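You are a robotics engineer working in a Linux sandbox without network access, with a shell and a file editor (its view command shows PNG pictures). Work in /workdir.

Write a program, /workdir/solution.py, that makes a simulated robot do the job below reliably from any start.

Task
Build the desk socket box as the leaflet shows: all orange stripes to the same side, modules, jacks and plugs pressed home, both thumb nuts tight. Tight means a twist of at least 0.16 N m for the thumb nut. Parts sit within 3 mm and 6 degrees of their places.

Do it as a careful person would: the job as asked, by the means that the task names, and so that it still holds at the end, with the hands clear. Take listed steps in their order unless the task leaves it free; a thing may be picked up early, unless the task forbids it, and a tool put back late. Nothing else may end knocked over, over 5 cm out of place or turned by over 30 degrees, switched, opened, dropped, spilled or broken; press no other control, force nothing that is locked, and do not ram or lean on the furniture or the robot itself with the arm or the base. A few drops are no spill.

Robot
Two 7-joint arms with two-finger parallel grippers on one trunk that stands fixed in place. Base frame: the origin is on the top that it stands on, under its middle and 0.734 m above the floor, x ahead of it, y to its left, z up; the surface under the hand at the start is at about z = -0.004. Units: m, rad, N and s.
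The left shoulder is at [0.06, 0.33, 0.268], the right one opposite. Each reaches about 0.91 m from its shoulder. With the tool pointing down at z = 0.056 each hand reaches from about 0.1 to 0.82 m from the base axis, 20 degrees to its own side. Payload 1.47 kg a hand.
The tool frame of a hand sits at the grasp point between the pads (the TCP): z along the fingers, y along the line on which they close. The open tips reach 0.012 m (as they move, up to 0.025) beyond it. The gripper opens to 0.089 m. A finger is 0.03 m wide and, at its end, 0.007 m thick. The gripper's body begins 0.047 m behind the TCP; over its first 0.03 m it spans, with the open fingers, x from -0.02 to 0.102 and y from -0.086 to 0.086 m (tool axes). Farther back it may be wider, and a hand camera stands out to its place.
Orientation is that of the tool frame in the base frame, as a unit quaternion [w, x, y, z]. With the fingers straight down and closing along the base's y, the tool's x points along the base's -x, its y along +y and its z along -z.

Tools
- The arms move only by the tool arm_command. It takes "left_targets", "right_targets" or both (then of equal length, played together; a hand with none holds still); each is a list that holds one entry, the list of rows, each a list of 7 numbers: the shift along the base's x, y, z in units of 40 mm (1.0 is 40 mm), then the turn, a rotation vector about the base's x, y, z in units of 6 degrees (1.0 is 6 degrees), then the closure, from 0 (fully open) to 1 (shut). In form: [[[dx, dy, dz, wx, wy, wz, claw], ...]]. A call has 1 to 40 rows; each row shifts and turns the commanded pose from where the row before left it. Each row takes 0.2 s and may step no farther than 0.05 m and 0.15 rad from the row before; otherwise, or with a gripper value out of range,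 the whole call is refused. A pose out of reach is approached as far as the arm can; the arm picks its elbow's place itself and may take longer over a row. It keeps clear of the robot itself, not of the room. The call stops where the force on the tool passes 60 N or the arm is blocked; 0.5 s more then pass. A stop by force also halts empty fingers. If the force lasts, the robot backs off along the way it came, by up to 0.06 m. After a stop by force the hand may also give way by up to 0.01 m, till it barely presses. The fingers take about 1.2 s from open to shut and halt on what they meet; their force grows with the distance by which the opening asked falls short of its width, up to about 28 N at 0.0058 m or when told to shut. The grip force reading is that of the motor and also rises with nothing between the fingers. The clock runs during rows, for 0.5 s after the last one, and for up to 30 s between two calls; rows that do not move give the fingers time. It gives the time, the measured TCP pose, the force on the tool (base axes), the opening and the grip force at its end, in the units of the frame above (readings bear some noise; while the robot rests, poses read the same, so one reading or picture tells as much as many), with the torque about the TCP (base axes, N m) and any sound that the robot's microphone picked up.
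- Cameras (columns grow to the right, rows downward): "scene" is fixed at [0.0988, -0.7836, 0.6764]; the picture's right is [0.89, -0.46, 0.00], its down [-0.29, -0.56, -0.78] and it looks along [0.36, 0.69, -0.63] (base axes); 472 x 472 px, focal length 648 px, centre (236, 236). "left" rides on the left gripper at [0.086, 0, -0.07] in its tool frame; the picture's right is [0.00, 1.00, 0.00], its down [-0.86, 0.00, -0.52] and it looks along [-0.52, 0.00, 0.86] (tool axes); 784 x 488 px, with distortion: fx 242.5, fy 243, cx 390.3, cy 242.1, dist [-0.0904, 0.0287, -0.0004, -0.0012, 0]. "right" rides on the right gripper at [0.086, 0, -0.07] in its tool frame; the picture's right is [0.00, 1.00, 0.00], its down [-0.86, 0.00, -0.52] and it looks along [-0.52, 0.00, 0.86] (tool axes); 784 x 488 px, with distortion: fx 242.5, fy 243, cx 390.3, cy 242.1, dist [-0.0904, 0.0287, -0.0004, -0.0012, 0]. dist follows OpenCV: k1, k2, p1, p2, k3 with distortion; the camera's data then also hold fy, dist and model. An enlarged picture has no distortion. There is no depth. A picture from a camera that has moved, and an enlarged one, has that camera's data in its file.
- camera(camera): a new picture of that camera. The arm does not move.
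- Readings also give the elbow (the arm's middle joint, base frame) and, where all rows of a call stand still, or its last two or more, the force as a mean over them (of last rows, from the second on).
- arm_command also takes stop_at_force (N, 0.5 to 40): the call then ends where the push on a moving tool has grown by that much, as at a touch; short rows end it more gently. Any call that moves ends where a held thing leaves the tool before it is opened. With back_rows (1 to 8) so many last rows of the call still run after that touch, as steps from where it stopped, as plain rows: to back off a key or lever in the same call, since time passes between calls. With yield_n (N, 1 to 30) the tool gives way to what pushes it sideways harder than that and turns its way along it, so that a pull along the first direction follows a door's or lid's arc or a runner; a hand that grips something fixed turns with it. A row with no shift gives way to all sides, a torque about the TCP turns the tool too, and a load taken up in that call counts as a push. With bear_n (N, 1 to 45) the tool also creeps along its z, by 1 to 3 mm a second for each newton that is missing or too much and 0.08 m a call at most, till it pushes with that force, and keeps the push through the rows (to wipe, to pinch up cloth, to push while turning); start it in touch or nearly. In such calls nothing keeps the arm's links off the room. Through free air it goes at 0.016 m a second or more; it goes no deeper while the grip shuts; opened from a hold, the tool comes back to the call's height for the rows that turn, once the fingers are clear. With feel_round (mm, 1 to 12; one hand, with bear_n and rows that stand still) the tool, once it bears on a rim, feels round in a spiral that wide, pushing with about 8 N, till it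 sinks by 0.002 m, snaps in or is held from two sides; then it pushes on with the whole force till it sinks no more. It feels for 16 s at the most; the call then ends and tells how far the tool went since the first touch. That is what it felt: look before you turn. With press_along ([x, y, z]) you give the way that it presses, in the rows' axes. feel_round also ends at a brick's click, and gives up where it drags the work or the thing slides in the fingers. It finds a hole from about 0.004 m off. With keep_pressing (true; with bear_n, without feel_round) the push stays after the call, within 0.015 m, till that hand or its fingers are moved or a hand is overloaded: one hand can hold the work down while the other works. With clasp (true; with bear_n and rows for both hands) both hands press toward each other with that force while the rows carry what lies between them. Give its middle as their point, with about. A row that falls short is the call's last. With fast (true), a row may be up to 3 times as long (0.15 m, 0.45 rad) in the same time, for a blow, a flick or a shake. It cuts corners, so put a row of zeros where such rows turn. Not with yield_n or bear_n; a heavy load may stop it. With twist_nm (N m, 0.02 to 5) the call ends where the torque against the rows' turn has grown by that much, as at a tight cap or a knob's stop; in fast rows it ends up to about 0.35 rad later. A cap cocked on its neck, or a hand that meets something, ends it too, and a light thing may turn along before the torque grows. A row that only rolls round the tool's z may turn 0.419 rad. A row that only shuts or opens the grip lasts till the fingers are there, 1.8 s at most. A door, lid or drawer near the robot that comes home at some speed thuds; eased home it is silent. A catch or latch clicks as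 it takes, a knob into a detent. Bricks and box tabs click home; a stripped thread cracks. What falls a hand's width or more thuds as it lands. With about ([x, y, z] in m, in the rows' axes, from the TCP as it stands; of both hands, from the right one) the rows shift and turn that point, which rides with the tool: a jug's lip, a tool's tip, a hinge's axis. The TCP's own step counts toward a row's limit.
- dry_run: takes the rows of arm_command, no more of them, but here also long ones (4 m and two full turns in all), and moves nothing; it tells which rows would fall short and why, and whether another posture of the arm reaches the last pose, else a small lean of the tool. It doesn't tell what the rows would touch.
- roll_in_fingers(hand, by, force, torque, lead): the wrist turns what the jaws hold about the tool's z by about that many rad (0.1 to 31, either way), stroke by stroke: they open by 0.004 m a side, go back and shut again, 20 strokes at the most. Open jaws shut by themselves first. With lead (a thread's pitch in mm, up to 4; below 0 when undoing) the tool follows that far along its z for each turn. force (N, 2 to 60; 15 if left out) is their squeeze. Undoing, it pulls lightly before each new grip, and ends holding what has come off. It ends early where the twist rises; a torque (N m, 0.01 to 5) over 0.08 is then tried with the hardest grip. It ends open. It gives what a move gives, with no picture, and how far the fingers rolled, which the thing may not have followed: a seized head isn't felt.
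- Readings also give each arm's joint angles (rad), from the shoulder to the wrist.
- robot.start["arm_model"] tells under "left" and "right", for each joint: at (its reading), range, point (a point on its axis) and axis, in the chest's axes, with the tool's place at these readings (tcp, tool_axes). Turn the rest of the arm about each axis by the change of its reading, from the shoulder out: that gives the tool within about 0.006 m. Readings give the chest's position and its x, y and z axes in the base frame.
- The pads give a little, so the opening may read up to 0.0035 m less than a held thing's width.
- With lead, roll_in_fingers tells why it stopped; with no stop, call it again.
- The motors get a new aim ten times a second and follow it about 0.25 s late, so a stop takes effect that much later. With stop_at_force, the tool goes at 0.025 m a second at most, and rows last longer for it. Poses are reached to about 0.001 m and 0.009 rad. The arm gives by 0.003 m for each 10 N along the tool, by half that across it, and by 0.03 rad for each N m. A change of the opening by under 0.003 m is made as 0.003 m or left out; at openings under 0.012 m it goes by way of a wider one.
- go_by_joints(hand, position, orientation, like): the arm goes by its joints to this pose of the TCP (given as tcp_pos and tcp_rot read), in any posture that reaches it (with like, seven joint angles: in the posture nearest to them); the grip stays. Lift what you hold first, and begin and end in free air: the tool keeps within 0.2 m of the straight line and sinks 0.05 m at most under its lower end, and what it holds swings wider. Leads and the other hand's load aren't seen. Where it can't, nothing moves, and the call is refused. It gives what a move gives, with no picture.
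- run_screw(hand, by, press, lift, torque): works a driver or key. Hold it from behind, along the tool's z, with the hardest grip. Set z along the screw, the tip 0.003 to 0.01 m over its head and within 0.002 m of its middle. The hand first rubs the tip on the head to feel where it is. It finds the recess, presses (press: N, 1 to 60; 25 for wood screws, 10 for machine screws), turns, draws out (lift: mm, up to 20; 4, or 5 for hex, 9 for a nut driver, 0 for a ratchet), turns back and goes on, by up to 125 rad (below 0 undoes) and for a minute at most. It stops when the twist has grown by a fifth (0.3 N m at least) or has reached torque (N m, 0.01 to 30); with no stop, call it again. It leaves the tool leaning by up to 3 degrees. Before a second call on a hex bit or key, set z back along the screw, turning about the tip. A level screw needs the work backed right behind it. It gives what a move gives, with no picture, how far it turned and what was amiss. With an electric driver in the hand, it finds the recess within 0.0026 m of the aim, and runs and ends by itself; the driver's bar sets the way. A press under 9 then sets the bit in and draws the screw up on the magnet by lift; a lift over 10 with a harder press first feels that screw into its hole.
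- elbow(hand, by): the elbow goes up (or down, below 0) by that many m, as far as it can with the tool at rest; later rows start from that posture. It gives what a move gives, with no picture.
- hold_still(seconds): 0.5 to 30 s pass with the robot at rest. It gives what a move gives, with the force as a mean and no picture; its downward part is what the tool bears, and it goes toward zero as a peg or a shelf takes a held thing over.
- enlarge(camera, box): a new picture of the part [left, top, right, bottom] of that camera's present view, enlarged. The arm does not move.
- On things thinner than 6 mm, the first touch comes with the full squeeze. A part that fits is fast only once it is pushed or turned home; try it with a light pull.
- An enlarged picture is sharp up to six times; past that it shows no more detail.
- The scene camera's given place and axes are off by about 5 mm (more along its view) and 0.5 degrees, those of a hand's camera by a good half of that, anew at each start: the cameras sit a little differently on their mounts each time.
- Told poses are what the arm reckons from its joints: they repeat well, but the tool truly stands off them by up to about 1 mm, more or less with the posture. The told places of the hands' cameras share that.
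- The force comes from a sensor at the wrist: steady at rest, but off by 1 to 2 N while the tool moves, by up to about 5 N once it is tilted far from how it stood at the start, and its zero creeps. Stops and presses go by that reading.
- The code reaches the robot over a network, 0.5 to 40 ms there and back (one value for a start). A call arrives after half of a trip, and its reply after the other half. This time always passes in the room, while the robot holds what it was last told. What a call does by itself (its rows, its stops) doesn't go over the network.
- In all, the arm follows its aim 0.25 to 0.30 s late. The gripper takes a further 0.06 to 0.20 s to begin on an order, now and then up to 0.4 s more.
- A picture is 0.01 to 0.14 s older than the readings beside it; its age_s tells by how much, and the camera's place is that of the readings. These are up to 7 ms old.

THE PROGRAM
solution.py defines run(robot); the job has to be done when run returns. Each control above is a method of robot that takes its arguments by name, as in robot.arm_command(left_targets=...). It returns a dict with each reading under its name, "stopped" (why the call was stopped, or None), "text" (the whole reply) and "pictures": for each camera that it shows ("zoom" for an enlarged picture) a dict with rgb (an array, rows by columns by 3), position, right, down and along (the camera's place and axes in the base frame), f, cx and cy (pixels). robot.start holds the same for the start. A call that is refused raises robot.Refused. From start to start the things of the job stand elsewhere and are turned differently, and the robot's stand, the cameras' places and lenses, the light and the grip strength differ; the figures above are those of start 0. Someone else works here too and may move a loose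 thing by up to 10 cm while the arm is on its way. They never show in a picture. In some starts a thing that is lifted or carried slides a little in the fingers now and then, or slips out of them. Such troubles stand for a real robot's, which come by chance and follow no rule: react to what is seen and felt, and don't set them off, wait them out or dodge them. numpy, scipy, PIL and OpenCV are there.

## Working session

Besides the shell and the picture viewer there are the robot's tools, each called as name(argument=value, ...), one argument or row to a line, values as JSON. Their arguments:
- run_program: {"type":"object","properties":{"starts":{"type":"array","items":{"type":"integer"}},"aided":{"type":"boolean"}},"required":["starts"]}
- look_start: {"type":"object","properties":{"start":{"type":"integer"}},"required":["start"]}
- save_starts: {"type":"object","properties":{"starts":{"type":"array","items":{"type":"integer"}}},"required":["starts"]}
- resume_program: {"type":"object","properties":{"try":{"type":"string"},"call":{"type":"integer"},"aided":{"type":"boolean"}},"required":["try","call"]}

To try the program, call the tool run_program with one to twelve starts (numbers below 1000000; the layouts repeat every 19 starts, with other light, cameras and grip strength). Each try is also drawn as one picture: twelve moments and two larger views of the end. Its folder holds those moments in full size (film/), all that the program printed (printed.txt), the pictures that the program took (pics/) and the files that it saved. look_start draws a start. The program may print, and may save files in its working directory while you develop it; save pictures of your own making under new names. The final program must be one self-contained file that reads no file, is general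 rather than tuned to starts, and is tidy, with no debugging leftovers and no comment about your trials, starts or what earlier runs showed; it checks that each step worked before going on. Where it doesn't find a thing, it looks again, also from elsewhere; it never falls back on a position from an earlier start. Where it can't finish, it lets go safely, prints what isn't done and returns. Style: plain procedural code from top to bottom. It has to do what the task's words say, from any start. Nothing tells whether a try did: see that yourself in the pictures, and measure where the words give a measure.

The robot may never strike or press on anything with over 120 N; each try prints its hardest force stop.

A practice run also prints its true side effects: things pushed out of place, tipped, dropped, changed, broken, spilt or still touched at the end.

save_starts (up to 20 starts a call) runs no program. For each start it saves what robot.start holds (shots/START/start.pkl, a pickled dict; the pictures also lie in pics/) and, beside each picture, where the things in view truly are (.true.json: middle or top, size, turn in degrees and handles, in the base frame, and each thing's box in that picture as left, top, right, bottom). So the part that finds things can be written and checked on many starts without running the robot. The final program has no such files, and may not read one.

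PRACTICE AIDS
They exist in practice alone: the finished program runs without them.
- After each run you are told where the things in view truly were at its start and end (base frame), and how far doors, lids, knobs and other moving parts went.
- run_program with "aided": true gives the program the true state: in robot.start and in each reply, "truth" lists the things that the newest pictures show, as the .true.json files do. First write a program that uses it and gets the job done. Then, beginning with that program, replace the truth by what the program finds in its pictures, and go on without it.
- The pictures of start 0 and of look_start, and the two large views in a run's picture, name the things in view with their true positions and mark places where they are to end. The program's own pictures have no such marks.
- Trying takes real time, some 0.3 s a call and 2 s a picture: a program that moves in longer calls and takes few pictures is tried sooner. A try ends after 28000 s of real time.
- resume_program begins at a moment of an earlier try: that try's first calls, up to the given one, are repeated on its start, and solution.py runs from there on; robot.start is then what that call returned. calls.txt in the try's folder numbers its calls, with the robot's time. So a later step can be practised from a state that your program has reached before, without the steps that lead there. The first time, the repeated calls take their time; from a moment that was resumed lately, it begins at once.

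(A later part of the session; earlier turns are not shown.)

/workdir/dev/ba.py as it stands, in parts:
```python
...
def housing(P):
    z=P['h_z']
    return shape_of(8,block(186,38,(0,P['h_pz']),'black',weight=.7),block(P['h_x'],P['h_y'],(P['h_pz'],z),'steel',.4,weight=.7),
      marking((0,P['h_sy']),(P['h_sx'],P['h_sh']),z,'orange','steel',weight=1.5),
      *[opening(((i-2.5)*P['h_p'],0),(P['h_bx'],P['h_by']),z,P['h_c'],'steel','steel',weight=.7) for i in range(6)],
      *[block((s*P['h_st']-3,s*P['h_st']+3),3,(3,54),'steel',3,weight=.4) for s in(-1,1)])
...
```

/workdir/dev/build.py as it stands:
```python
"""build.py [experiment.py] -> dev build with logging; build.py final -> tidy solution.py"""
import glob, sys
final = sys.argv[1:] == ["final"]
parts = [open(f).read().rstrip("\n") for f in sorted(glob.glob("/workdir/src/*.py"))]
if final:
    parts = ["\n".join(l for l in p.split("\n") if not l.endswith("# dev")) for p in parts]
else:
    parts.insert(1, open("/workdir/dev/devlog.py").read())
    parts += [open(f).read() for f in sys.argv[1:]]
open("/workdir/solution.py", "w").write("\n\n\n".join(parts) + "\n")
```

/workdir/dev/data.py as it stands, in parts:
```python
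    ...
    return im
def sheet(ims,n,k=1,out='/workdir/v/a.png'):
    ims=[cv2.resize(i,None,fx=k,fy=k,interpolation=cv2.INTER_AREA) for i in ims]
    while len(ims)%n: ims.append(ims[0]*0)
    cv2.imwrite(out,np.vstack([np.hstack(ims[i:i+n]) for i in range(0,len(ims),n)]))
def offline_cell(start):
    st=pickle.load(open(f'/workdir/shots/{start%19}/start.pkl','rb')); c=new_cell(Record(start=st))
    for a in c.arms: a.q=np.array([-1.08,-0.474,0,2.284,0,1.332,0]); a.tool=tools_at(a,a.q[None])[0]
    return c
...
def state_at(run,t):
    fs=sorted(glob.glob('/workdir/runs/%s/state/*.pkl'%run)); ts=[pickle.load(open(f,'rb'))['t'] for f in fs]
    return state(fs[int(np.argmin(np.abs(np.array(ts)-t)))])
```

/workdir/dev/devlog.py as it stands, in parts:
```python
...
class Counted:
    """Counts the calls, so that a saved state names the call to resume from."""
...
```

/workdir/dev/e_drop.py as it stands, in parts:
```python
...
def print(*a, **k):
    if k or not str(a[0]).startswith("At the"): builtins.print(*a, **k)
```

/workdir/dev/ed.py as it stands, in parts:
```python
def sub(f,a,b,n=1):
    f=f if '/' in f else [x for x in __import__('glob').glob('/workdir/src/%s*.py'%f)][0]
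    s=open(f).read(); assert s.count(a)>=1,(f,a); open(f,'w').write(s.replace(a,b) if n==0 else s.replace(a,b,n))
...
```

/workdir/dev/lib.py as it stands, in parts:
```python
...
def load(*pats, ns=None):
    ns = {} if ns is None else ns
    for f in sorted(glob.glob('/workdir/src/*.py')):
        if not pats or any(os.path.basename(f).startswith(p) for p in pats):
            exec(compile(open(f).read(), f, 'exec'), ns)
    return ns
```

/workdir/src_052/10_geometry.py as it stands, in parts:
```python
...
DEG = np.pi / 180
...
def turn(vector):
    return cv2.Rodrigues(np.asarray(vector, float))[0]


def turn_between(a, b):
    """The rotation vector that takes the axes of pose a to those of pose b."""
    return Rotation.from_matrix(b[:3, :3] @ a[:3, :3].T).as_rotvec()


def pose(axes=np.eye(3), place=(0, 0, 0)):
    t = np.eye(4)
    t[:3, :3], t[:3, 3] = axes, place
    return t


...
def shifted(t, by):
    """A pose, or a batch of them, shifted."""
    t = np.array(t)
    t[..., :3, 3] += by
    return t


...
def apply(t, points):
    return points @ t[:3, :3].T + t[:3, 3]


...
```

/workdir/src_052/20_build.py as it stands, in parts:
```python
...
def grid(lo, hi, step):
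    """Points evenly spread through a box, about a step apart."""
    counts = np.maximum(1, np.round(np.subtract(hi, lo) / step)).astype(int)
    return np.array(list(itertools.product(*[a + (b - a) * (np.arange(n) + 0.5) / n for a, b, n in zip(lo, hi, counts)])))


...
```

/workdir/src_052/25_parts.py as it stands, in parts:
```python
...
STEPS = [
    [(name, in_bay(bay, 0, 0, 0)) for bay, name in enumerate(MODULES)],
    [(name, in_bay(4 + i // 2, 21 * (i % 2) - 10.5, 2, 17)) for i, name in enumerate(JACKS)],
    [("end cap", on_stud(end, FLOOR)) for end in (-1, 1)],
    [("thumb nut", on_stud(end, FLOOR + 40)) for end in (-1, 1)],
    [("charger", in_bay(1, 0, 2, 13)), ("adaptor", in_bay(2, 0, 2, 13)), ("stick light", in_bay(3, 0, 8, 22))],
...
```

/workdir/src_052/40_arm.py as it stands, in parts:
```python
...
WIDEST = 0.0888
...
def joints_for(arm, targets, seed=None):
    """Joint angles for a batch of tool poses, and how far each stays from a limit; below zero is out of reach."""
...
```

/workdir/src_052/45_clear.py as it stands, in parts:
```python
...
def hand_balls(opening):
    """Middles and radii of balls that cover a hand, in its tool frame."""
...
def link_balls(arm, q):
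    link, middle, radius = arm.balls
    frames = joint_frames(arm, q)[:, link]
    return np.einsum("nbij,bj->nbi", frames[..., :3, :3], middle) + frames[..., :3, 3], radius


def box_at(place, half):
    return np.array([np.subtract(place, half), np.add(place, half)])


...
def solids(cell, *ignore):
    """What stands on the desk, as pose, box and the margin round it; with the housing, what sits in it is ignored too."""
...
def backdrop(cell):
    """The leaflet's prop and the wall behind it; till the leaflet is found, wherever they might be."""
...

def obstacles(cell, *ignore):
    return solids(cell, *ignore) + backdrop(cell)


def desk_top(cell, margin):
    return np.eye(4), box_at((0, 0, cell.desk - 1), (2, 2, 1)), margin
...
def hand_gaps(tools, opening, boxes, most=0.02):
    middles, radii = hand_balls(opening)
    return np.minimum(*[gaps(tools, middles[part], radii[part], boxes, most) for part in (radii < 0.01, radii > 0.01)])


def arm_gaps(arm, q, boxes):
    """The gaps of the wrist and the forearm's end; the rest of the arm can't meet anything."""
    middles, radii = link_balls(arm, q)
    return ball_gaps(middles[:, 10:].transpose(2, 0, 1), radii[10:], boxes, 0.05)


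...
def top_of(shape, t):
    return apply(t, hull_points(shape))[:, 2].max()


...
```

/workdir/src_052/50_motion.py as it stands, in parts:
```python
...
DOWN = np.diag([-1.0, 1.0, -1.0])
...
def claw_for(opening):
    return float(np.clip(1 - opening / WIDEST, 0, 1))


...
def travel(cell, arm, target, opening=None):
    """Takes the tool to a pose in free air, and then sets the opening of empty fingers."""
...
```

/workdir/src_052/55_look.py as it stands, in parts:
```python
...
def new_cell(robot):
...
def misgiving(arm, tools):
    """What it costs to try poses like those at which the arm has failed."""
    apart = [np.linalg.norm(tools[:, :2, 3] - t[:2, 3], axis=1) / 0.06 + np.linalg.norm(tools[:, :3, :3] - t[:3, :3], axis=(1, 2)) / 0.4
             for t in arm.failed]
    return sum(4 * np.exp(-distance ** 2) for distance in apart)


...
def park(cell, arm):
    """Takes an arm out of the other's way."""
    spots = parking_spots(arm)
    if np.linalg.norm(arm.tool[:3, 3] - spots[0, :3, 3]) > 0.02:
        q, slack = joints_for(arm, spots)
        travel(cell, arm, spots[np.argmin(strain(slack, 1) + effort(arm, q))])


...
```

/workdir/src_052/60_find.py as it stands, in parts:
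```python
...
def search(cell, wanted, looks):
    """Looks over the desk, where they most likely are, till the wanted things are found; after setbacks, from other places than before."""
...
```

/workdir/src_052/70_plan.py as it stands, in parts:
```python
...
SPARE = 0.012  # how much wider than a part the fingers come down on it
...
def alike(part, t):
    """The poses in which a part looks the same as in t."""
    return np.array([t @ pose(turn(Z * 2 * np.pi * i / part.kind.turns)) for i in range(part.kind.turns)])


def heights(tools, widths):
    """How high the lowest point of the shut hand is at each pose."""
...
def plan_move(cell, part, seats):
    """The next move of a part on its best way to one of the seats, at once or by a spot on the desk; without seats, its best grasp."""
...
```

```bash
cd /workdir && python3 dev/build.py dev/e_run.py && cat dev/lib.py && dev/T 043_start84 1060 1100 160 | head -40; cat > dev/g1.py <<'E'
exec(open('/workdir/dev/data.py').read())
def show(c,part,seat,n=15):
    out=[]
    for i in range(n):
        try: m=plan_move(c,part,c.housing.pose@alike(part,seat))
        except Setback as e: print(e); break
        tool=m.start@m.grasp; a=m.arm
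        lowest=heights(tool[None],np.array([m.width]))[0]
        pre=shifted(tool,Z*(max(top_of(part.shape,part.pose)+0.012,c.desk+0.048)-lowest))
        q,s=joints_for(a,np.array([tool,pre])); col=[(np.eye(4), box_at(o.shoulder * (1, 1, 0.5), (0, 0, 0.17)), 0.065) for o in c.arms]
        print(a.hand,'seat',m.seat,'z',tool[:3,2],'x',tool[:3,0],'q',q[0],'slack',s,'gap',hand_gaps(tool[None],m.width+SPARE,col,.1),hand_gaps(tool[None],WIDEST,col,.1),arm_gaps(a,q,col))
        a.failed.append(pre); out.append((a.hand,tool,pre,m.width))
    return out
if __name__=='__main__':
    c=state_at('043_start84',1060)
    nut=min([p for p in c.parts if p.name=='thumb nut'],key=lambda p:np.linalg.norm(p.pose[:2,3]-(0.155,-0.38))); print(nut.pose[:3,3],c.desk)
    pickle.dump(show(c,nut,STEPS[3][1][1] if STEPS[3][1][0]=='thumb nut' else STEPS[4][1][1]),open('/workdir/v/g1.pkl','wb'))
E
python3 dev/g1.py
```

```text
import glob, os
def load(*pats, ns=None):
    ns = {} if ns is None else ns
    for f in sorted(glob.glob('/workdir/src/*.py')):
        if not pats or any(os.path.basename(f).startswith(p) for p in pats):
            exec(compile(open(f).read(), f, 'exec'), ns)
    return ns
1063.2 ===== thumb nut
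1063.2 plan thumb nut 9.72 direct inf here 3.28 there 2.35
1070.2 >> right hand out of reach, approached as far as the arm can: row 1 (row 1: the arm would meet the robot's body; short by 0.02 m and 0.0 rad)
1070.2 SETBACK the right arm didn't arrive: None
1072.8 ===== thumb nut
1072.8 plan thumb nut 11.47 direct inf here 5.04 there 2.35
1077.5 refused right from [0.158 -0.379 0.254] [-0.246 -0.682 0. 2.581 -0.091 1.932 -0.133] to [0.158 -0.376 0.121] [0.063 -0.57 0. 2.919 -0.219 1.46 -0.244] Re
1077.5 SETBACK the right arm didn't arrive: None
1078.6 ===== thumb nut
1078.6 plan thumb nut 11.52 direct inf here 5.09 there 2.35
1084.4 inspect thumb nut -> thumb nut 0.81 0.81 0.81 [0.09 -0.16 0.22] [0.12 0.24 -0.02] {p140,141}
1089.9 gripped thumb nut 24.4 of 24.2 off [0.84 0.19 -0.10] [0.04 -0.22 -0.08] [0.5 0.2 -0.1] 27.7
1091.2 load thumb nut 0.84 [0.30 -0.03 0.23] [-0.01 0.06 -0.00] or 0.80 [1.09 -0.05 -0.61] 0.21 {p142}
1097.2 load thumb nut 0.79 [0.04 -0.01 0.00] [-0.01 0.00 0.00] or 0.79 [0.58 -0.02 -0.59] -0.08 {p143}
[ 0.152 -0.378 -0.002] -0.0021602140550533045
right seat None z [-0.568  0.067 -0.821] x [ 0.815 -0.094 -0.572] q [-0.29  -0.237  0.     2.995 -0.117  0.988 -0.079] slack [0.164 0.189] gap [0.012] [0.018] [0.035 0.049]
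right seat None z [-0.524 -0.227 -0.821] x [ 0.754  0.325 -0.571] q [-0.01  -0.313  0.     3.057 -0.282  0.983 -0.189] slack [0.102 0.126] gap [0.008] [-0.005] [0.018 0.032]
right seat None z [-0.524 -0.227 -0.821] x [-0.754 -0.325  0.571] q [-0.01  -0.313  0.     3.057 -0.282  0.983  2.952] slack [0.102 0.126] gap [0.005] [-0.005] [0.018 0.032]
right seat None z [-0.399  0.299 -0.867] x [ 0.696 -0.517 -0.499] q [-0.562 -0.34   0.     3.052  0.05   0.951  0.037] slack [0.108 0.141] gap [0.018] [0.029] [0.021 0.036]
right seat None z [-0.568  0.067 -0.821] x [ 0.815 -0.094 -0.572] q [-0.29  -0.237  0.     2.995 -0.117  0.988 -0.079] slack [0.164 0.189] gap [0.012] [0.018] [0.035 0.049]
right seat None z [-0.524 -0.227 -0.821] x [ 0.754  0.325 -0.571] q [-0.007 -0.297  0.     3.051 -0.282  0.974 -0.185] slack [0.108 0.132] gap [0.009] [-0.003] [0.019 0.033]
right seat None z [-0.524 -0.227 -0.821] x [-0.754 -0.325  0.571] q [-0.013 -0.309  0.     3.06  -0.285  0.976  2.953] slack [0.099 0.123] gap [0.005] [-0.005] [0.017 0.031]
right seat None z [-0.399  0.299 -0.867] x [ 0.696 -0.517 -0.499] q [-0.563 -0.328  0.     3.042  0.049  0.949  0.036] slack [0.117 0.15 ] gap [0.021] [0.032] [0.023 0.038]
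right seat None z [-0.494  0.059 -0.867] x [ 0.862 -0.1   -0.498] q [-0.306 -0.367  0.     3.072 -0.114  0.952 -0.099] slack [0.087 0.12 ] gap [0.011] [0.016] [0.015 0.031]
right seat None z [-0.524 -0.227 -0.821] x [ 0.754  0.325 -0.571] q [-0.007 -0.297  0.     3.051 -0.282  0.974 -0.185] slack [0.108 0.132] gap [0.009] [-0.003] [0.019 0.033]
right seat None z [-0.524 -0.227 -0.821] x [-0.754 -0.325  0.571] q [-0.013 -0.309  0.     3.06  -0.285  0.976  2.953] slack [0.099 0.123] gap [0.005] [-0.005] [0.017 0.031]
right seat None z [-0.399  0.299 -0.867] x [ 0.696 -0.517 -0.499] q [-0.563 -0.328  0.     3.042  0.049  0.949  0.036] slack [0.117 0.15 ] gap [0.021] [0.032] [0.023 0.038]
right seat None z [-0.494  0.059 -0.867] x [ 0.862 -0.1   -0.498] q [-0.306 -0.367  0.     3.072 -0.114  0.952 -0.099] slack [0.087 0.12 ] gap [0.011] [0.016] [0.015 0.031]
right seat None z [-0.524 -0.227 -0.821] x [ 0.754  0.325 -0.571] q [-0.007 -0.297  0.     3.051 -0.282  0.974 -0.185] slack [0.108 0.132] gap [0.009] [-0.003] [0.019 0.033]
right seat None z [-0.524 -0.227 -0.821] x [-0.754 -0.325  0.571] q [-0.013 -0.309  0.     3.06  -0.285  0.976  2.953] slack [0.099 0.123] gap [0.005] [-0.005] [0.017 0.031]
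```

```bash
cd /workdir && grep -H " dragged " runs/0[3-5]*/log.txt | cut -c6-170 | head -20; cat > dev/e_probe2.py <<'E'
def run(robot):
    cell = new_cell(Counted(robot)); out = []; rng = np.random.default_rng(int(abs(robot.start["left_tcp_pos"][0]) * 1e4))
    for arm in cell.arms: park(cell, arm)
    t0 = time.time()
    arm = cell.arms[int(rng.integers(2))]
    for opening in (0.0, 0.036, 0.056):
        for k in range(60):
            if k % 15 == 0:
                b = rng.uniform(-0.6, 0.8) * -arm.side; d = np.array([np.cos(b), np.sin(b), 0])
                travel(cell, arm, pose(turn(Z * (b + np.pi)) @ DOWN @ turn(Y * -40 * DEG), arm.shoulder * (1, 1, 0) + d * 0.22 + Z * 0.13), opening)
            while True:
                axes = turn(Z * (b + np.pi + rng.uniform(-60, 60) * DEG)) @ DOWN @ turn(Y * -rng.uniform(22, 62) * DEG)
                a = pose(axes, arm.shoulder * (1, 1, 0) + d * 0.19)
                a = shifted(a, Z * (rng.choice([0.0, 0.01, 0.025, 0.05, 0.085]) - heights(a[None], np.array([opening]))[0]))
                if joints_for(arm, a[None])[1][0] > 0.15: break
            rows = [[*map(float, (a[:3, 3] - arm.tool[:3, 3]) / 0.04), *map(float, turn_between(arm.tool, a) / 6 / DEG), claw_for(opening)]] + [[*map(float, -d * 0.003 / 0.04), 0, 0, 0, claw_for(opening)]] * 39
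            r = robot.dry_run(**{arm.hand + "_targets": [rows]})
            out.append(dict(hand=arm.hand, opening=opening, a=a, d=d, q=arm.q, text=r["text"]))
            pickle.dump(out, open("probe.pkl", "wb"))
    print(time.time() - t0)
E
python3 dev/build.py dev/e_probe2.py
```

```text
035_start49/log.txt:  91.1 dragged [ 1.402 34.226 -0.07 ] [ 0.5 -1.2  3.5]
035_start49/log.txt: 112.5 dragged [-18.714 -29.797  -9.879] [ 0.2  0.2 -0.1]
035_start49/log.txt: 139.0 dragged [30.384 18.207 -0.116] [-1.3  0.   6. ]
035_start49/log.txt: 156.1 dragged [-16.86   29.339   2.073] [ 1.  -0.4  2.9]
035_start49/log.txt: 171.4 dragged [10.958 32.249  0.087] [ 0.2 -0.6  3. ]
035_start49/log.txt: 192.1 dragged [-29.144 -16.894  -2.311] [1.  0.2 3.3]
035_start50/log.txt:  90.3 dragged [ 18.388 -30.092  -0.893] [-0.9  0.8  5.2]
035_start50/log.txt: 108.5 dragged [ 18.522 -29.639  -0.095] [-0.2  0.7  6.7]
035_start50/log.txt: 126.1 dragged [ 0.784 -1.344 -0.663] [-0.8  0.4  3.5]
035_start50/log.txt: 143.3 dragged [  0.634 -33.533   0.939] [0.4 3.1 6.2]
035_start50/log.txt: 165.3 dragged [ 2.163 34.171 -0.247] [ 0.  -0.8  4.3]
035_start50/log.txt: 192.6 dragged [ 30.106 -17.744  -2.457] [-0.3  0.5  4.8]
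035_start51/log.txt:  97.4 dragged [22.679 12.993  2.106] [0.4 0.1 0.1]
035_start51/log.txt: 113.8 dragged [2.094 2.252 0.424] [-1.4  1.7  6.2]
035_start51/log.txt: 130.7 dragged [ 0.282 -3.105  0.398] [0.5 0.4 3. ]
035_start51/log.txt: 155.3 dragged [-18.166  29.85   -0.685] [-0.2 -0.5 -0.1]
035_start51/log.txt: 172.0 dragged [-23.978  23.965   1.147] [ 0.9 -1.7  3. ]
035_start51/log.txt: 193.8 dragged [ 2.787 -1.749 -1.908] [ 0.8 -0.7  3.6]
036_start49/log.txt:  92.4 dragged [ 0.517 33.305 -0.289] [ 0.4 -0.8  2.2]
036_start49/log.txt: 117.5 dragged [-17.574 -30.479   0.377] [0.3 0.5 2.7]
```

run_program(
  starts=[160,155],
  aided=true,
)

```text
start 160: the program ran to its end; ended at 34 s after 202 calls; force stops 0; side effects: none; picture: runs/053_start160/film.png
truly, at the start (base frame, m): socket housing middle [0.305, -0.117, 0.025], turned -79.0 degrees; end cap middle [0.237, -0.334, 0.018], turned 51.0 degrees; end cap middle [0.642, -0.427, 0.018], turned 9.0 degrees; switch module middle [0.238, 0.125, 0.015], turned -78.0 degrees; socket module middle [0.463, 0.16, 0.014], turned -100.0 degrees; socket module middle [0.185, 0.235, 0.014], turned 28.0 degrees; charging module middle [0.457, 0.306, 0.014], turned -62.0 degrees; data module middle [0.347, 0.348, 0.014], turned -148.0 degrees; phone module middle [0.134, 0.05, 0.014], turned 7.0 degrees; network jack middle [0.415, -0.013, 0.006], turned 133.0 degrees; network jack middle [0.343, 0.102, 0.006], turned -54.0 degrees; network jack middle [0.315, 0.201, 0.006], turned 0.0 degrees; network jack middle [0.402, -0.215, 0.006], turned 144.0 degrees; tablet charger middle [0.339, -0.43, 0.011], turned 175.0 degrees; power adaptor middle [0.403, -0.567, 0.013], turned 80.0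 degrees; stick light middle [0.493, -0.488, 0.036], turned -80.0 degrees
truly, at the end (base frame, m): socket housing middle [0.305, -0.117, 0.025], turned -79.0 degrees; end cap middle [0.237, -0.334, 0.018], turned 51.0 degrees; end cap middle [0.642, -0.427, 0.018], turned 9.0 degrees; switch module middle [0.238, 0.125, 0.015], turned -78.0 degrees; socket module middle [0.463, 0.16, 0.014], turned -100.0 degrees; socket module middle [0.185, 0.235, 0.014], turned 28.0 degrees; charging module middle [0.457, 0.306, 0.014], turned -62.0 degrees; data module middle [0.347, 0.348, 0.014], turned -148.0 degrees; phone module middle [0.134, 0.05, 0.014], turned 7.0 degrees; network jack middle [0.415, -0.013, 0.006], turned 133.0 degrees; network jack middle [0.343, 0.102, 0.006], turned -54.0 degrees; network jack middle [0.315, 0.201, 0.006], turned 0.0 degrees; network jack middle [0.402, -0.215, 0.006], turned 144.0 degrees; tablet charger middle [0.339, -0.43, 0.011], turned 175.0 degrees; power adaptor middle [0.403, -0.567, 0.013], turned 80.0 degrees; stick light middle [0.493, -0.488, 0.036], turned -80.0 degrees
88.07753896713257

start 155: the program ran to its end; ended at 35 s after 198 calls; force stops 0; side effects: none; picture: runs/053_start155/film.png
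truly, at the start (base frame, m): socket housing middle [0.325, 0.111, 0.021], turned -103.0 degrees; end cap middle [0.09, -0.016, 0.014], turned -25.0 degrees; end cap middle [0.288, -0.308, 0.014], turned -79.0 degrees; switch module middle [0.357, 0.688, 0.012], turned 175.0 degrees; socket module middle [0.185, 0.373, 0.01], turned 103.0 degrees; socket module middle [0.453, 0.357, 0.01], turned 134.0 degrees; charging module middle [0.433, 0.138, 0.01], turned 126.0 degrees; data module middle [0.29, 0.613, 0.01], turned -120.0 degrees; phone module middle [0.227, 0.248, 0.01], turned 132.0 degrees; network jack middle [0.401, 0.431, 0.002], turned -14.0 degrees; network jack middle [0.29, 0.465, 0.002], turned -28.0 degrees; network jack middle [0.428, -0.18, 0.002], turned -179.0 degrees; network jack middle [0.483, 0.202, 0.002], turned 155.0 degrees; tablet charger middle [0.214, -0.254, 0.007], turned -3.0 degrees; power adaptor middle [0.133, -0.168, 0.009], turned -155.0 degrees; stick light middle [0.347, -0.208, 0.033], turned -106.0 degrees
truly, at the end (base frame, m): socket housing middle [0.325, 0.111, 0.021], turned -103.0 degrees; end cap middle [0.09, -0.016, 0.014], turned -25.0 degrees; end cap middle [0.288, -0.308, 0.014], turned -79.0 degrees; switch module middle [0.357, 0.688, 0.012], turned 175.0 degrees; socket module middle [0.185, 0.373, 0.01], turned 103.0 degrees; socket module middle [0.453, 0.357, 0.01], turned 134.0 degrees; charging module middle [0.433, 0.138, 0.01], turned 126.0 degrees; data module middle [0.29, 0.613, 0.01], turned -120.0 degrees; phone module middle [0.227, 0.248, 0.01], turned 132.0 degrees; network jack middle [0.401, 0.431, 0.002], turned -14.0 degrees; network jack middle [0.29, 0.465, 0.002], turned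 -28.0 degrees; network jack middle [0.428, -0.18, 0.002], turned -179.0 degrees; network jack middle [0.483, 0.202, 0.002], turned 155.0 degrees; tablet charger middle [0.214, -0.254, 0.007], turned -3.0 degrees; power adaptor middle [0.133, -0.168, 0.009], turned -155.0 degrees; stick light middle [0.347, -0.208, 0.033], turned -106.0 degrees
90.02572584152222
```

```bash
cd /workdir; cat > dev/g2.py <<'E'
exec(open('/workdir/dev/data.py').read())
import re,collections
c=offline_cell(0); P=[p for f in glob.glob('/workdir/runs/053_*/probe.pkl') for p in pickle.load(open(f,'rb'))]
for p in P:
    arm=p['arm']=c.arms[p['hand']=='right']
    m=re.search(r'\(row (\d+): ([^;]*); short by ([\d.]+) m and ([\d.]+)',p['text']); p['row'],p['why']=(int(m[1]),m[2]) if m else (41,'none'); p['short']=m and (float(m[3]),float(m[4]))
    p['t']=shifted(p['a'],-p['d']*0.003*(p['row']-1.5)); p['qq']=joints_for(arm,p['t'][None])[0][0]
    col=[(np.eye(4), box_at(arm.shoulder * (1, 1, 0.5), (0, 0, 0.17)), 0.0)]
    mid,rad=hand_balls(p['opening']); w=apply(p['t'],mid); g=np.linalg.norm((w-arm.shoulder)[:,:2],axis=1)-rad; i=g.argmin(); p['hg']=g[i]; p['hz']=w[i,2]; p['hb']=mid[i]*1e3
    m,r=link_balls(arm,p['qq'][None]); g=np.linalg.norm((m[0]-arm.shoulder)[:,:2],axis=1)[10:]; p['ag']=g.min(); p['ab']=g.argmin()+10; p['az']=m[0,p['ab'],2]
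    p['lean']=np.degrees(np.arccos(-p['t'][2,2])); p['r']=np.linalg.norm((p['t'][:3,3]-arm.shoulder)[:2])
if __name__=='__main__':
    print(collections.Counter((p['hand'],p['why'],p['short']) for p in P))
    import matplotlib; matplotlib.use('Agg'); import matplotlib.pyplot as plt
    f,ax=plt.subplots(1,3,figsize=(15,5))
    s=ax[0].scatter([p['hg'] for p in P],[p['hz'] for p in P],c=[p['qq'][3] for p in P],cmap='jet',s=14); plt.colorbar(s)
    s=ax[1].scatter([p['hg'] for p in P],[p['hz'] for p in P],c=[p['opening'] for p in P],cmap='jet',s=14)
    s=ax[2].scatter([p['hg'] for p in P],[p['ag'] for p in P],c=[p['qq'][3] for p in P],cmap='jet',s=14)
    for a in ax: a.grid()
    plt.tight_layout(); plt.savefig('/workdir/v/a.png',dpi=80)
E
python3 dev/g2.py
```

```text
Counter({('right', "the arm would meet the robot's body", (0.005, 0.0)): 61, ('left', "the arm would meet the robot's body", (0.004, 0.0)): 59, ('left', "the arm would meet the robot's body", (0.005, 0.0)): 59, ('right', "the arm would meet the robot's body", (0.004, 0.0)): 57, ('right', "the arm would meet the robot's body", (0.003, 0.0)): 40, ('left', "the arm would meet the robot's body", (0.003, 0.0)): 37, ('left', "the arm would meet the robot's body", (0.006, 0.0)): 25, ('right', "the arm would meet the robot's body", (0.006, 0.0)): 21, ('right', 'none', None): 1})Traceback (most recent call last):
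  File "/workdir/dev/g2.py", line 14, in <module>
    import matplotlib; matplotlib.use('Agg'); import matplotlib.pyplot as plt
    ^^^^^^^^^^^^^^^^^
ModuleNotFoundError: No module named 'matplotlib'
```

```bash
cd /workdir && python3 - <<'E'
s=open('dev/g2.py').read()
s=s[:s.index("if __name__")]+'''
def scat(x,y,v,title):
    x,y,v=map(np.array,(x,y,v)); im=np.full((420,420,3),255,np.uint8); n=lambda a:(a-a.min())/np.ptp(a)
    col=cv2.applyColorMap((n(v)*255).astype(np.uint8)[:,None],cv2.COLORMAP_JET)[:,0]
    for a,b,k in zip(n(x),n(y),col): cv2.circle(im,(int(20+380*a),int(400-360*b)),3,tuple(map(int,k)),-1)
    cv2.putText(im,'%s x %.3f..%.3f y %.3f..%.3f'%(title,x.min(),x.max(),y.min(),y.max()),(2,12),0,.42,(0,0,0),1); cv2.putText(im,'c %.3f..%.3f'%(v.min(),v.max()),(2,27),0,.42,(0,0,0),1); cv2.rectangle(im,(20,40),(400,400),(200,200,200)); return im
if __name__=='__main__':
    P=[p for p in P if 1<p['row']<41]; g=lambda k:[p[k] for p in P]; q4=[p['qq'][3] for p in P]; print(len(P))
    sheet([scat(g('hg'),g('hz'),q4,'hg/hz/q4'),scat(g('hg'),g('hz'),g('opening'),'hg/hz/open'),scat(g('hg'),g('ag'),q4,'hg/ag/q4')],3)
'''
open('dev/g2.py','w').write(s)
E
python3 dev/g2.py
```

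```text
359
```

View /workdir/v/a.png

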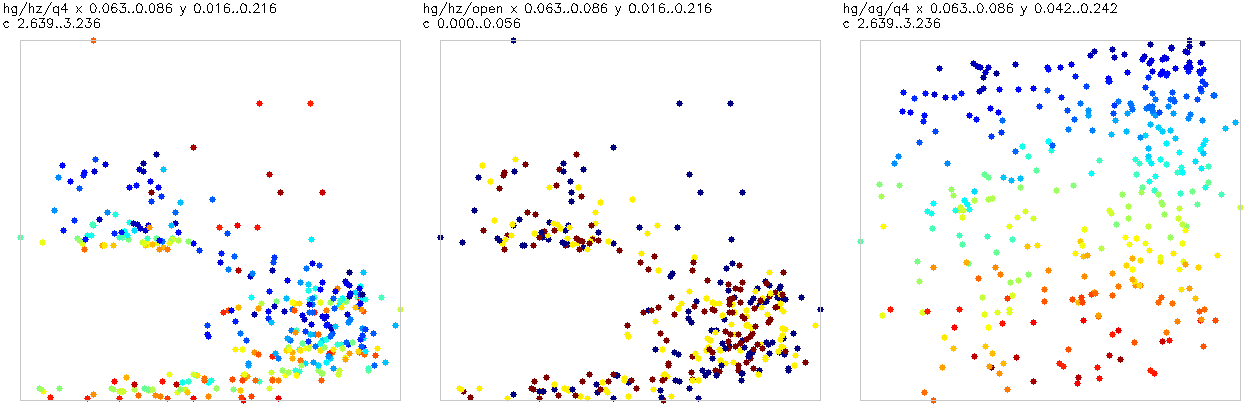

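```bash
cd /workdir; grep -n "solids(\|fixtures(" src/*.py | cut -c1-150; grep -h "60 N\|passed" runs/0[3-5]*/log.txt | cut -c8-200 | sed 's/row [0-9]*/row N/' | sort | uniq -c | sort -rn | head -8; cat src/25_parts.py | sed -n 60,130p
```

```text
src/45_clear.py:39:def fixtures():
src/45_clear.py:47:def solids(cell, *ignore):
src/45_clear.py:49:    found = fixtures() + [(np.eye(4), box_at(arm.shoulder * (1, 1, 0.5), (0, 0, 0.17)), 0.065) for arm in cell.arms]
src/45_clear.py:66:    return solids(cell, *ignore) + backdrop(cell)
src/45_clear.py:73:def arm_solids(arm, q):
src/45_clear.py:89:def parked_solids(arm):
src/45_clear.py:90:    return arm_solids(arm, joints_for(arm, parking_spots(arm)[:1])[0][0])
src/50_motion.py:177:    boxes, floor = obstacles(cell) + arm_solids(other, other.q) + [desk_top(cell, 0)], desk_top(cell, CLUTTER)
src/55_look.py:97:        boxes = obstacles(cell) + parked_solids(other_of(cell, arm))
src/60_find.py:17:    screens += [(t, box + np.array([[-1], [1]]) * 0.8 * margin * (margin > 0.02)) for t, box, margin in solids(cell, *ignore)]
src/60_find.py:284:        if part.pose is None and sunk(part.shape, guess, solids(cell, cell.stand)) < 0.1:
src/62_fallen.py:90:    shape, taken, best = part.shape, solids(cell), (0.0, None)
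src/70_plan.py:82:            other = parked_solids(other_of(cell, arm))
src/80_handle.py:138:    tool, boxes = spot @ inverse(arm.in_hand), solids(cell)
src/87_room.py:89:    costs[meets(solids(cell, cell.housing, *cell.parts))] = np.inf
     17   >> heard: snap | stopped in row N (left hand): the force on the tool passed its limit at 60 N (the readings are from after the stop); the commanded pose is now the measured one
     11   >> heard: snap | stopped in row N (right hand): the force on the tool passed its limit at 60 N (the readings are from after the stop); the commanded pose is now the measured one
      4   >> stopped in row N (right hand): the force on the tool passed its limit at 60 N (the readings are from after the stop); the commanded pose is now the measured one
      1 SETBACK the right arm didn't arrive: stopped in row N (right hand): the force on the tool passed its limit at 60 N (the readings are from after the stop); the commanded pose is now the measured
      1   >> the right tool went since the first touch: [-0.0008, -0.0017, -0.0203] | stopped in row N (right hand): the force on the tool passed its limit at 60 N (the readings are from after the stop
      1   >> stopped in row N (right hand): the force on the tool passed its limit at 64 N (the readings are from after the stop); the commanded pose is now the measured one
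      1   >> heard: snap | stopped in row N (right hand): the force on the tool passed its limit at 87 N (the readings are from after the stop); the commanded pose is now the measured one
      1   >> heard: snap | stopped in row N (right hand): the force on the tool passed its limit at 62 N (the readings are from after the stop); the commanded pose is now the measured one
    studs = [block((x - 3, x + 3), 3, (FLOOR, 54), "steel", 3, "grey", 0.4) for x in (-STUD, STUD)]
    return shape_of(8, block(186, 38, (0, FLOOR), "black", weight=0.7), block(148.1, 32.9, (FLOOR, DECK), "steel", 0.4, weight=0.7),
                    marking((0, -28.5), (145.1, 2.5), DECK, "orange", "steel", weight=1.5), *bays, *studs)


def leaflet_shape():
    rules = [edge((x, 0, 12), (x, 0, 265), -Y, X, np.zeros(3), 0, True, 0.5) for x in (-101, 0, 101)]
    return shape_of(20, block(211, (0, 3), (1, 302), "print"), dict(edges=rules))


SHAPES = {
    "housing": housing_shape(),
    "leaflet": leaflet_shape(),
    "stand": shape_of(6, block(95, 25, (0, 27), "wood")),
    "switch module": module_shape("white", block(9, (-9, 16), (32, 34.8), "red", 0.8, "white")),
    "white socket module": socket_shape("white"),
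    "red socket module": socket_shape("red"),
    "charging module": module_shape("black", opening((0, 8), (6.25, 2.55), 32, 1, "hole", "black"), opening((0, -4), (4.3, 1.55), 32, 1, "hole", "black")),
    "data module": outlet_shape("grey"),
    "phone module": outlet_shape("blue"),
    **{paint + " jack": jack_shape(paint) for paint in ("yellow", "green", "purple", "red")},
    "end cap": cap_shape(),
    "thumb nut": nut_shape(),
    "charger": plug_shape("white", 18, 13, 61, 0.1, (4.3, 1.55), "hole"),
    "adaptor": plug_shape("black", 20, 15, 69, 0.4, (4.8, 2), "white"),
    "stick light": light_shape(),
}


def kind(paints, lies, grip, turns, entry, proud, guided):
    """How a part shows and usually lies, the box to hold it by, in how many turns it is the same,
    and how far above its seat it enters, is best let go, and may be let go."""
    return Record(paints=paints, lies=lies, grip=grip, turns=turns, entry=entry * MM, proud=proud * MM, guided=guided * MM, grasps=None)


MODULES = {"switch module": "white", "white socket module": "white", "red socket module": "red",
           "charging module": "black", "data module": "black", "phone module": "blue"}
JACKS = ("yellow jack", "green jack", "purple jack", "red jack")
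KINDS = {
    **{name: kind((paint, "orange", "black"), Z, 1, 1, 24, 6, 15) for name, paint in MODULES.items()},
    **{name: kind(name.split()[:1], X, 1, 2, 15, 6, 10) for name in JACKS},
    "end cap": kind(("black",), Z, 0, 1, 49, -1, 1.5),
    "thumb nut": kind(("yellow",), Z, 0, 12, 9, 5.5, 7.7),
    "charger": kind(("white",), Y, 0, 2, 19, 8, 13),
    "adaptor": kind(("black",), Y, 0, 2, 19, 8, 13),
    "stick light": kind(("green",), Y, 0, 2, 10, 0, 7),
}


def in_bay(bay, x, y, z):
    """A place on a seated module, in the housing's frame."""
    return pose(place=np.array([(bay - 2.5) * PITCH + x, y, DECK - 24 + z]) * MM)


def on_stud(end, z):
    return pose(turn(Z * np.pi * (end < 0)).round(), np.array([end * STUD, 0, z]) * MM)


# the leaflet's steps: what goes where, in the frame of the housing, whose stripe is at -y like those of the modules
STEPS = [
    [(name, in_bay(bay, 0, 0, 0)) for bay, name in enumerate(MODULES)],
    [(name, in_bay(4 + i // 2, 21 * (i % 2) - 10.5, 2, 17)) for i, name in enumerate(JACKS)],
    [("end cap", on_stud(end, FLOOR)) for end in (-1, 1)],
    [("thumb nut", on_stud(end, FLOOR + 40)) for end in (-1, 1)],
    [("charger", in_bay(1, 0, 2, 13)), ("adaptor", in_bay(2, 0, 2, 13)), ("stick light", in_bay(3, 0, 8, 22))],
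]


def new_thing(name, margin):
    return Record(name=name, shape=SHAPES[name], kind=KINDS.get(name), pose=None, rating=0.0, margin=margin, seated=False, home=False, seat=None,
                  last_seen=None, glimpsed=None, setbacks=0)
```

```bash
cd /workdir && python3 - <<'E'
import glob,re
for f in sorted(glob.glob('runs/0[45]*/log.txt')+glob.glob('runs/037*/log.txt')):
    L=open(f).read().split('\n'); part=''
    for i,l in enumerate(L):
        if '=====' in l: part=l.split('=====')[1]
        if 'passed its limit' in l:
            n=re.search(r'limit at (\d+)',l)[1]; row=re.search(r'row (\d+)',l)[1]
            print(f[5:-8],part,n,'row',row,'snap' in l,'|',re.sub(r'\s+',' ',L[i-1])[:95],'|',re.sub(r'\s+',' ',L[i+1])[7:75])
E
python3 - <<'E'
exec(open('/workdir/dev/ed.py').read())
sub('45','''def obstacles(cell, *ignore):
    return solids(cell, *ignore) + backdrop(cell)
''','''def obstacles(cell, *ignore):
    """What the hands have to keep off; the robot itself lets them come less near to an arm's foot than to its column."""
    guards = [(np.eye(4), box_at(arm.shoulder * (1, 1, 0), (0, 0, 0.05)), 0.084) for arm in cell.arms]
    return solids(cell, *ignore) + guards + backdrop(cell)
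''')
sub('55','''    """What it costs to try poses like those at which the arm has failed."""''','''    """What it costs to try poses like those at which the arm has failed; the very same are ruled out."""''')
sub('55','''    return sum(4 * np.exp(-distance ** 2) for distance in apart)''','''    return sum(np.where(distance < 0.4, np.inf, 4 * np.exp(-distance ** 2)) for distance in apart)''')
E
cat dev/ed.py; python3 dev/g1.py
```

```text
037_start64  red jack 82 row 2 True |  749.5 pressed [ 0.8 1.3 -2.7] [-0.4 5. 41.6] 0.0 [ -5.243 11.046 -31.5 ] 12.2266 | pressed [-0.3 1.9 -5.2] [-0.4 1.2 2.9] 0.0 [-0. 0. -0.] 0.0
037_start73  red jack 60 row 4 True |  743.4 pressed [-0.5 0.9 -8. ] [-2.1 3.1 25.5] 0.0 [ -2.892 5.487 -27. ] 6.2019 | pressed [ -1.2 1.2 -11.7] [ 0.6 -0.4 0.1] 0.0 [-0. 0. -0.] 0.0
042_start46  yellow jack 60 row 4 True |  523.4 pressed [ 0.1 -0.4 -1.2] [-0.7 0.8 15.9] 0.0 [ -2.485 2.851 -13.5 ] 3.6721 | pressed [-0.1 1.4 -5.1] [ 0.2 -0.2 0.1] 0.0 [-0. 0. -0.] 0.0
042_start55  yellow jack 60 row 4 True |  447.1 pressed [-0.5 -0.1 -8.3] [-3.3 0.8 19.4] 0.0 [ -2.525 2.326 -18. ] 3.3439 | pressed [ -1. 1.5 -12.3] [-1.3 1.5 3.2] 0.0 [-0. 0. -0.] 0.0
042_start70  yellow jack 60 row 4 True |  539.1 pressed [-0.4 -0.3 -2.5] [-2.1 1.4 23.8] 0.0 [ -3.178 4.525 -18. ] 5.5285 | pressed [-0.8 1.2 -6.2] [-0.2 -0.8 0.1] 0.0 [-0. 0. -0.] 0.0
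042_start70  purple jack 60 row 4 True |  697.0 pressed [-0.7 0.8 -8.1] [-1.7 2.9 21.8] 0.0 [ -2.505 3.234 -22.5 ] 4.0672 | pressed [ -1.2 1.9 -11.5] [-0.2 0.6 0.8] 0.0 [-0. 0. -0.] 0.0
042_start80  green jack 60 row 2 True |  567.6 pressed [-0.1 0.4 -8.5] [-1.9 2.7 28.5] 0.0 [ -3.814 5.439 -27. ] 6.6411 | pressed [ -1.6 1.4 -11.6] [0. 0.3 0.3] 0.0 [-0. 0. -0.] 0.0
042_start80  purple jack 60 row 4 True |  670.5 pressed [-0.3 0.4 -1.7] [-2. 2.5 24.5] 0.0 [ -4.198 4.861 -18. ] 6.3857 | pressed [-0.8 0.9 -5.3] [-0.8 0.4 1.7] 0.0 [-0. 0. -0.] 0.0
042_start80  adaptor 60 row 4 True | 1609.8 pressed [-0.9 0. -2.5] [-3.2 2.6 32.7] 0.0 [ -4.723 5.585 -22.5 ] 7.2534 | pressed [-1.3 1.3 -6.2] [-1. 1. 2.7] 0.0 [-0. 0. -0.] 0.0
043_start82  adaptor 60 row 2 True | 1415.9 pressed [-0.7 0.2 -1.9] [-3.1 -2.2 27.8] 0.0 [ -4.202 -3.662 -13.5 ] 5.5726 | pressed [-0.6 -0.5 -5.8] [-1. -1.1 1. ] 0.0 [ -5.619 -4.565 -18. ] 7
043_start88  purple jack 60 row 3 True |  648.8 pressed [-0.3 -1.4 -2.6] [-4.2 -3.2 30.9] 0.0 [ -4.061 -4.094 -13.5 ] 5.7448 | pressed [-1. -0.9 -6. ] [-1.3 -0.7 1.8] 0.0 [ -5.048 -5.026 -18. ] 7
043_start88  red jack 60 row 4 True |  734.4 pressed [-0.3 0.7 -1.5] [-1.6 2.1 23.6] 0.0 [ -1.897 3.94 -13.5 ] 4.361 | pressed [-1. 1. -5.9] [ 0.1 -0.1 0.9] 0.0 [ -2.797 5.02 -18. ] 5.745
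043_start92  purple jack 60 row 4 True |  652.3 pressed [ 0. -0.4 -7.8] [-1.9 -1.9 26.7] 0.0 [ -4.246 -1.807 -18. ] 4.6012 | pressed [ -1.1 -1.1 -11.4] [-1.3 -0.5 2.7] 0.0 [ -6.495 -3.872 -22.5
043_start92  adaptor 60 row 4 True | 1629.0 pressed [-1.6 -0.1 -3. ] [-4.6 -1.6 33.7] 0.0 [ -4.121 -3.409 -18. ] 5.2793 | pressed [-2.1 -1.9 -6.9] [-0.9 -1.4 2.6] 0.0 [ -5.614 -5.436 -22.5 ]
043_start93  charger 60 row 4 True | 1466.7 pressed [ -0.6 0.3 -11.2] [-1.8 -0.8 28.7] 0.0 [ -1.526 -4.496 -27. ] 4.6794 | pressed [ -1. -1.8 -15.3] [-0.6 -1.3 2.1] 0.0 [ -2.655 -6.537 -31.5 
044_start95  red socket module 60 row 2 False |  821.5 pressed [-0.1 0.9 -1. ] [-2.7 1.5 23.1] 0.0 [-2.791 -0.559 -9. ] 2.6243 | pressed [ 0.1 1. -0.6] [-0.7 0.3 1.8] 0.0 [ -4.236 -1.213 -13.5 ] 4.
045_start104  adaptor 60 row 4 True | 2555.2 pressed [-0.1 -0.2 -9.9] [-1.1 1.4 28.1] 0.0 [ -2.354 4.323 -22.5 ] 4.9222 | pressed [ -0.8 1.5 -14.4] [-0.4 1. 2.1] 0.0 [ -3.095 5.658 -27. ] 6.
046_start112  charger 60 row 4 True | 1440.8 pressed [-0.8 -0.8 -2.2] [-2.2 -3. 35. ] 0.0 [ -4.496 -7.528 -22.5 ] 8.7646 | pressed [-0.7 -1.7 -5.9] [-0.8 -1.2 2.3] 0.0 [ -5.335 -8.614 -27. ] 
046_start113  adaptor 60 row 4 True | 1573.5 pressed [-0.7 0. -8.5] [-1.1 1.3 24. ] 0.0 [ -3.269 3.944 -22.5 ] 5.0834 | pressed [ -0.4 2.3 -12.8] [-0.9 1.2 1.8] 0.0 [ -3.703 5.003 -27. ] 6
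046_start116  charger 62 row 4 True | 1379.7 pressed [ -1.6 -0.2 -11.5] [-4.4 1.7 31.1] 0.0 [ -2.603 5.138 -27. ] 5.7178 | pressed [ -2.4 1.3 -15.4] [-1.1 1.1 2.4] 0.0 [ -3.253 6.836 -31.5 ] 
046_start117  charger 60 row 4 True | 1508.4 pressed [-0.2 -0.3 -2.1] [-1.4 -1.4 30.7] 0.0 [ -4.706 -5.75 -22.5 ] 7.3016 | pressed [-0.7 -2.1 -5.9] [0. 0.9 1.1] 2.1 [ -5.637 -6.84 -27. ] 8.70
047_start126  white socket module 60 row 1 False | 2124.1 travel right 3 level 0.1034 planned [1.178 0.201 0. 2.245 0.332 0.521 2.173] off 0.0142 | SETBACK the right arm didn't arrive: stopped in row 1 (right hand): 
047_start126  white socket module 60 row 1 False | 2125.1 >> stopped in row 1 (right hand): the force on the tool passed its limit at 60 N (the re | STATE setback white socket module call 707
050_start132  yellow jack 61 row 3 True |  453.8 pressed [-0.5 1.1 -8.2] [-1.1 2.1 28.6] 0.0 [ -2.902 6.482 -27. ] 7.078 | pressed [ -0.9 1.7 -11.5] [-0.6 1.9 2. ] 0.0 [ -3.136 7.47 -31.5 ] 8
050_start132  thumb nut 60 row 3 False | 1163.2 nut touch [-0.024 -0.128 8.702] [0. 0. 0.9] | nut pull -0.2 [ 1.518 -1.202 7.975]
050_start145  red jack 60 row 4 True |  737.2 pressed [-0.3 1. -2.5] [-0.8 1.5 27.4] 0.0 [ -2.859 5.563 -18. ] 6.2459 | pressed [-0.9 1.6 -6.4] [-0.7 1.4 2.6] 0.0 [ -3.811 7.491 -22.5 ] 8.
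050_start145  charger 62 row 2 True | 1470.9 pressed [ -1.4 -0.5 -10.3] [-4.2 -3.6 33.5] 0.0 [ -3.467 -5.251 -27. ] 6.2678 | pressed [ -1.8 -2. -14.1] [ 0.1 -1.1 0.5] 0.0 [ -3.895 -6.142 -31.5 
050_start151  purple jack 60 row 4 True |  852.3 pressed [-0.7 0.1 -7.9] [-1.6 1.8 26.5] 0.0 [ -2.398 4.313 -27. ] 4.9317 | pressed [ -1.1 1.2 -11.5] [-0.7 1.9 3. ] 0.0 [ -3.006 5.415 -31.5 ] 
050_start151  adaptor 60 row 4 True | 1853.0 pressed [ -3.7 -0.4 -10.9] [-7.4 0. 29.7] 0.0 [ -4.173 -2.628 -22.5 ] 4.9285 | pressed [ -4.5 -0.5 -15.4] [-0.2 0.2 1.3] 0.0 [ -6.117 -3.834 -27. ]
def sub(f,a,b,n=1):
    f=f if '/' in f else [x for x in __import__('glob').glob('/workdir/src/%s*.py'%f)][0]
    s=open(f).read(); assert s.count(a)>=1,(f,a); open(f,'w').write(s.replace(a,b) if n==0 else s.replace(a,b,n))
def redef(f,name,text):
    """replace top-level function `name` by text"""
    import re
    f=f if '/' in f else [x for x in __import__('glob').glob('/workdir/src/%s*.py'%f)][0]
    s=open(f).read(); m=re.search(r'^def %s\(.*?(?=^\S|\Z)'%name,s,re.S|re.M); assert m,(f,name)
    open(f,'w').write(s[:m.start()]+(text.strip('\n')+'\n\n\n' if text.strip() else '')+s[m.end():])
[ 0.152 -0.378 -0.002] -0.0021602140550533045
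right seat None z [-0.399  0.299 -0.867] x [ 0.696 -0.517 -0.499] q [-0.563 -0.328  0.     3.042  0.049  0.949  0.036] slack [0.117 0.15 ] gap [0.021] [0.032] [0.023 0.038]
right seat None z [-0.494  0.059 -0.867] x [ 0.862 -0.1   -0.498] q [-0.297 -0.314  0.     3.036 -0.11   0.936 -0.092] slack [0.123 0.155] gap [0.021] [0.027] [0.024 0.04 ]
found no way to carry the thumb nut
```

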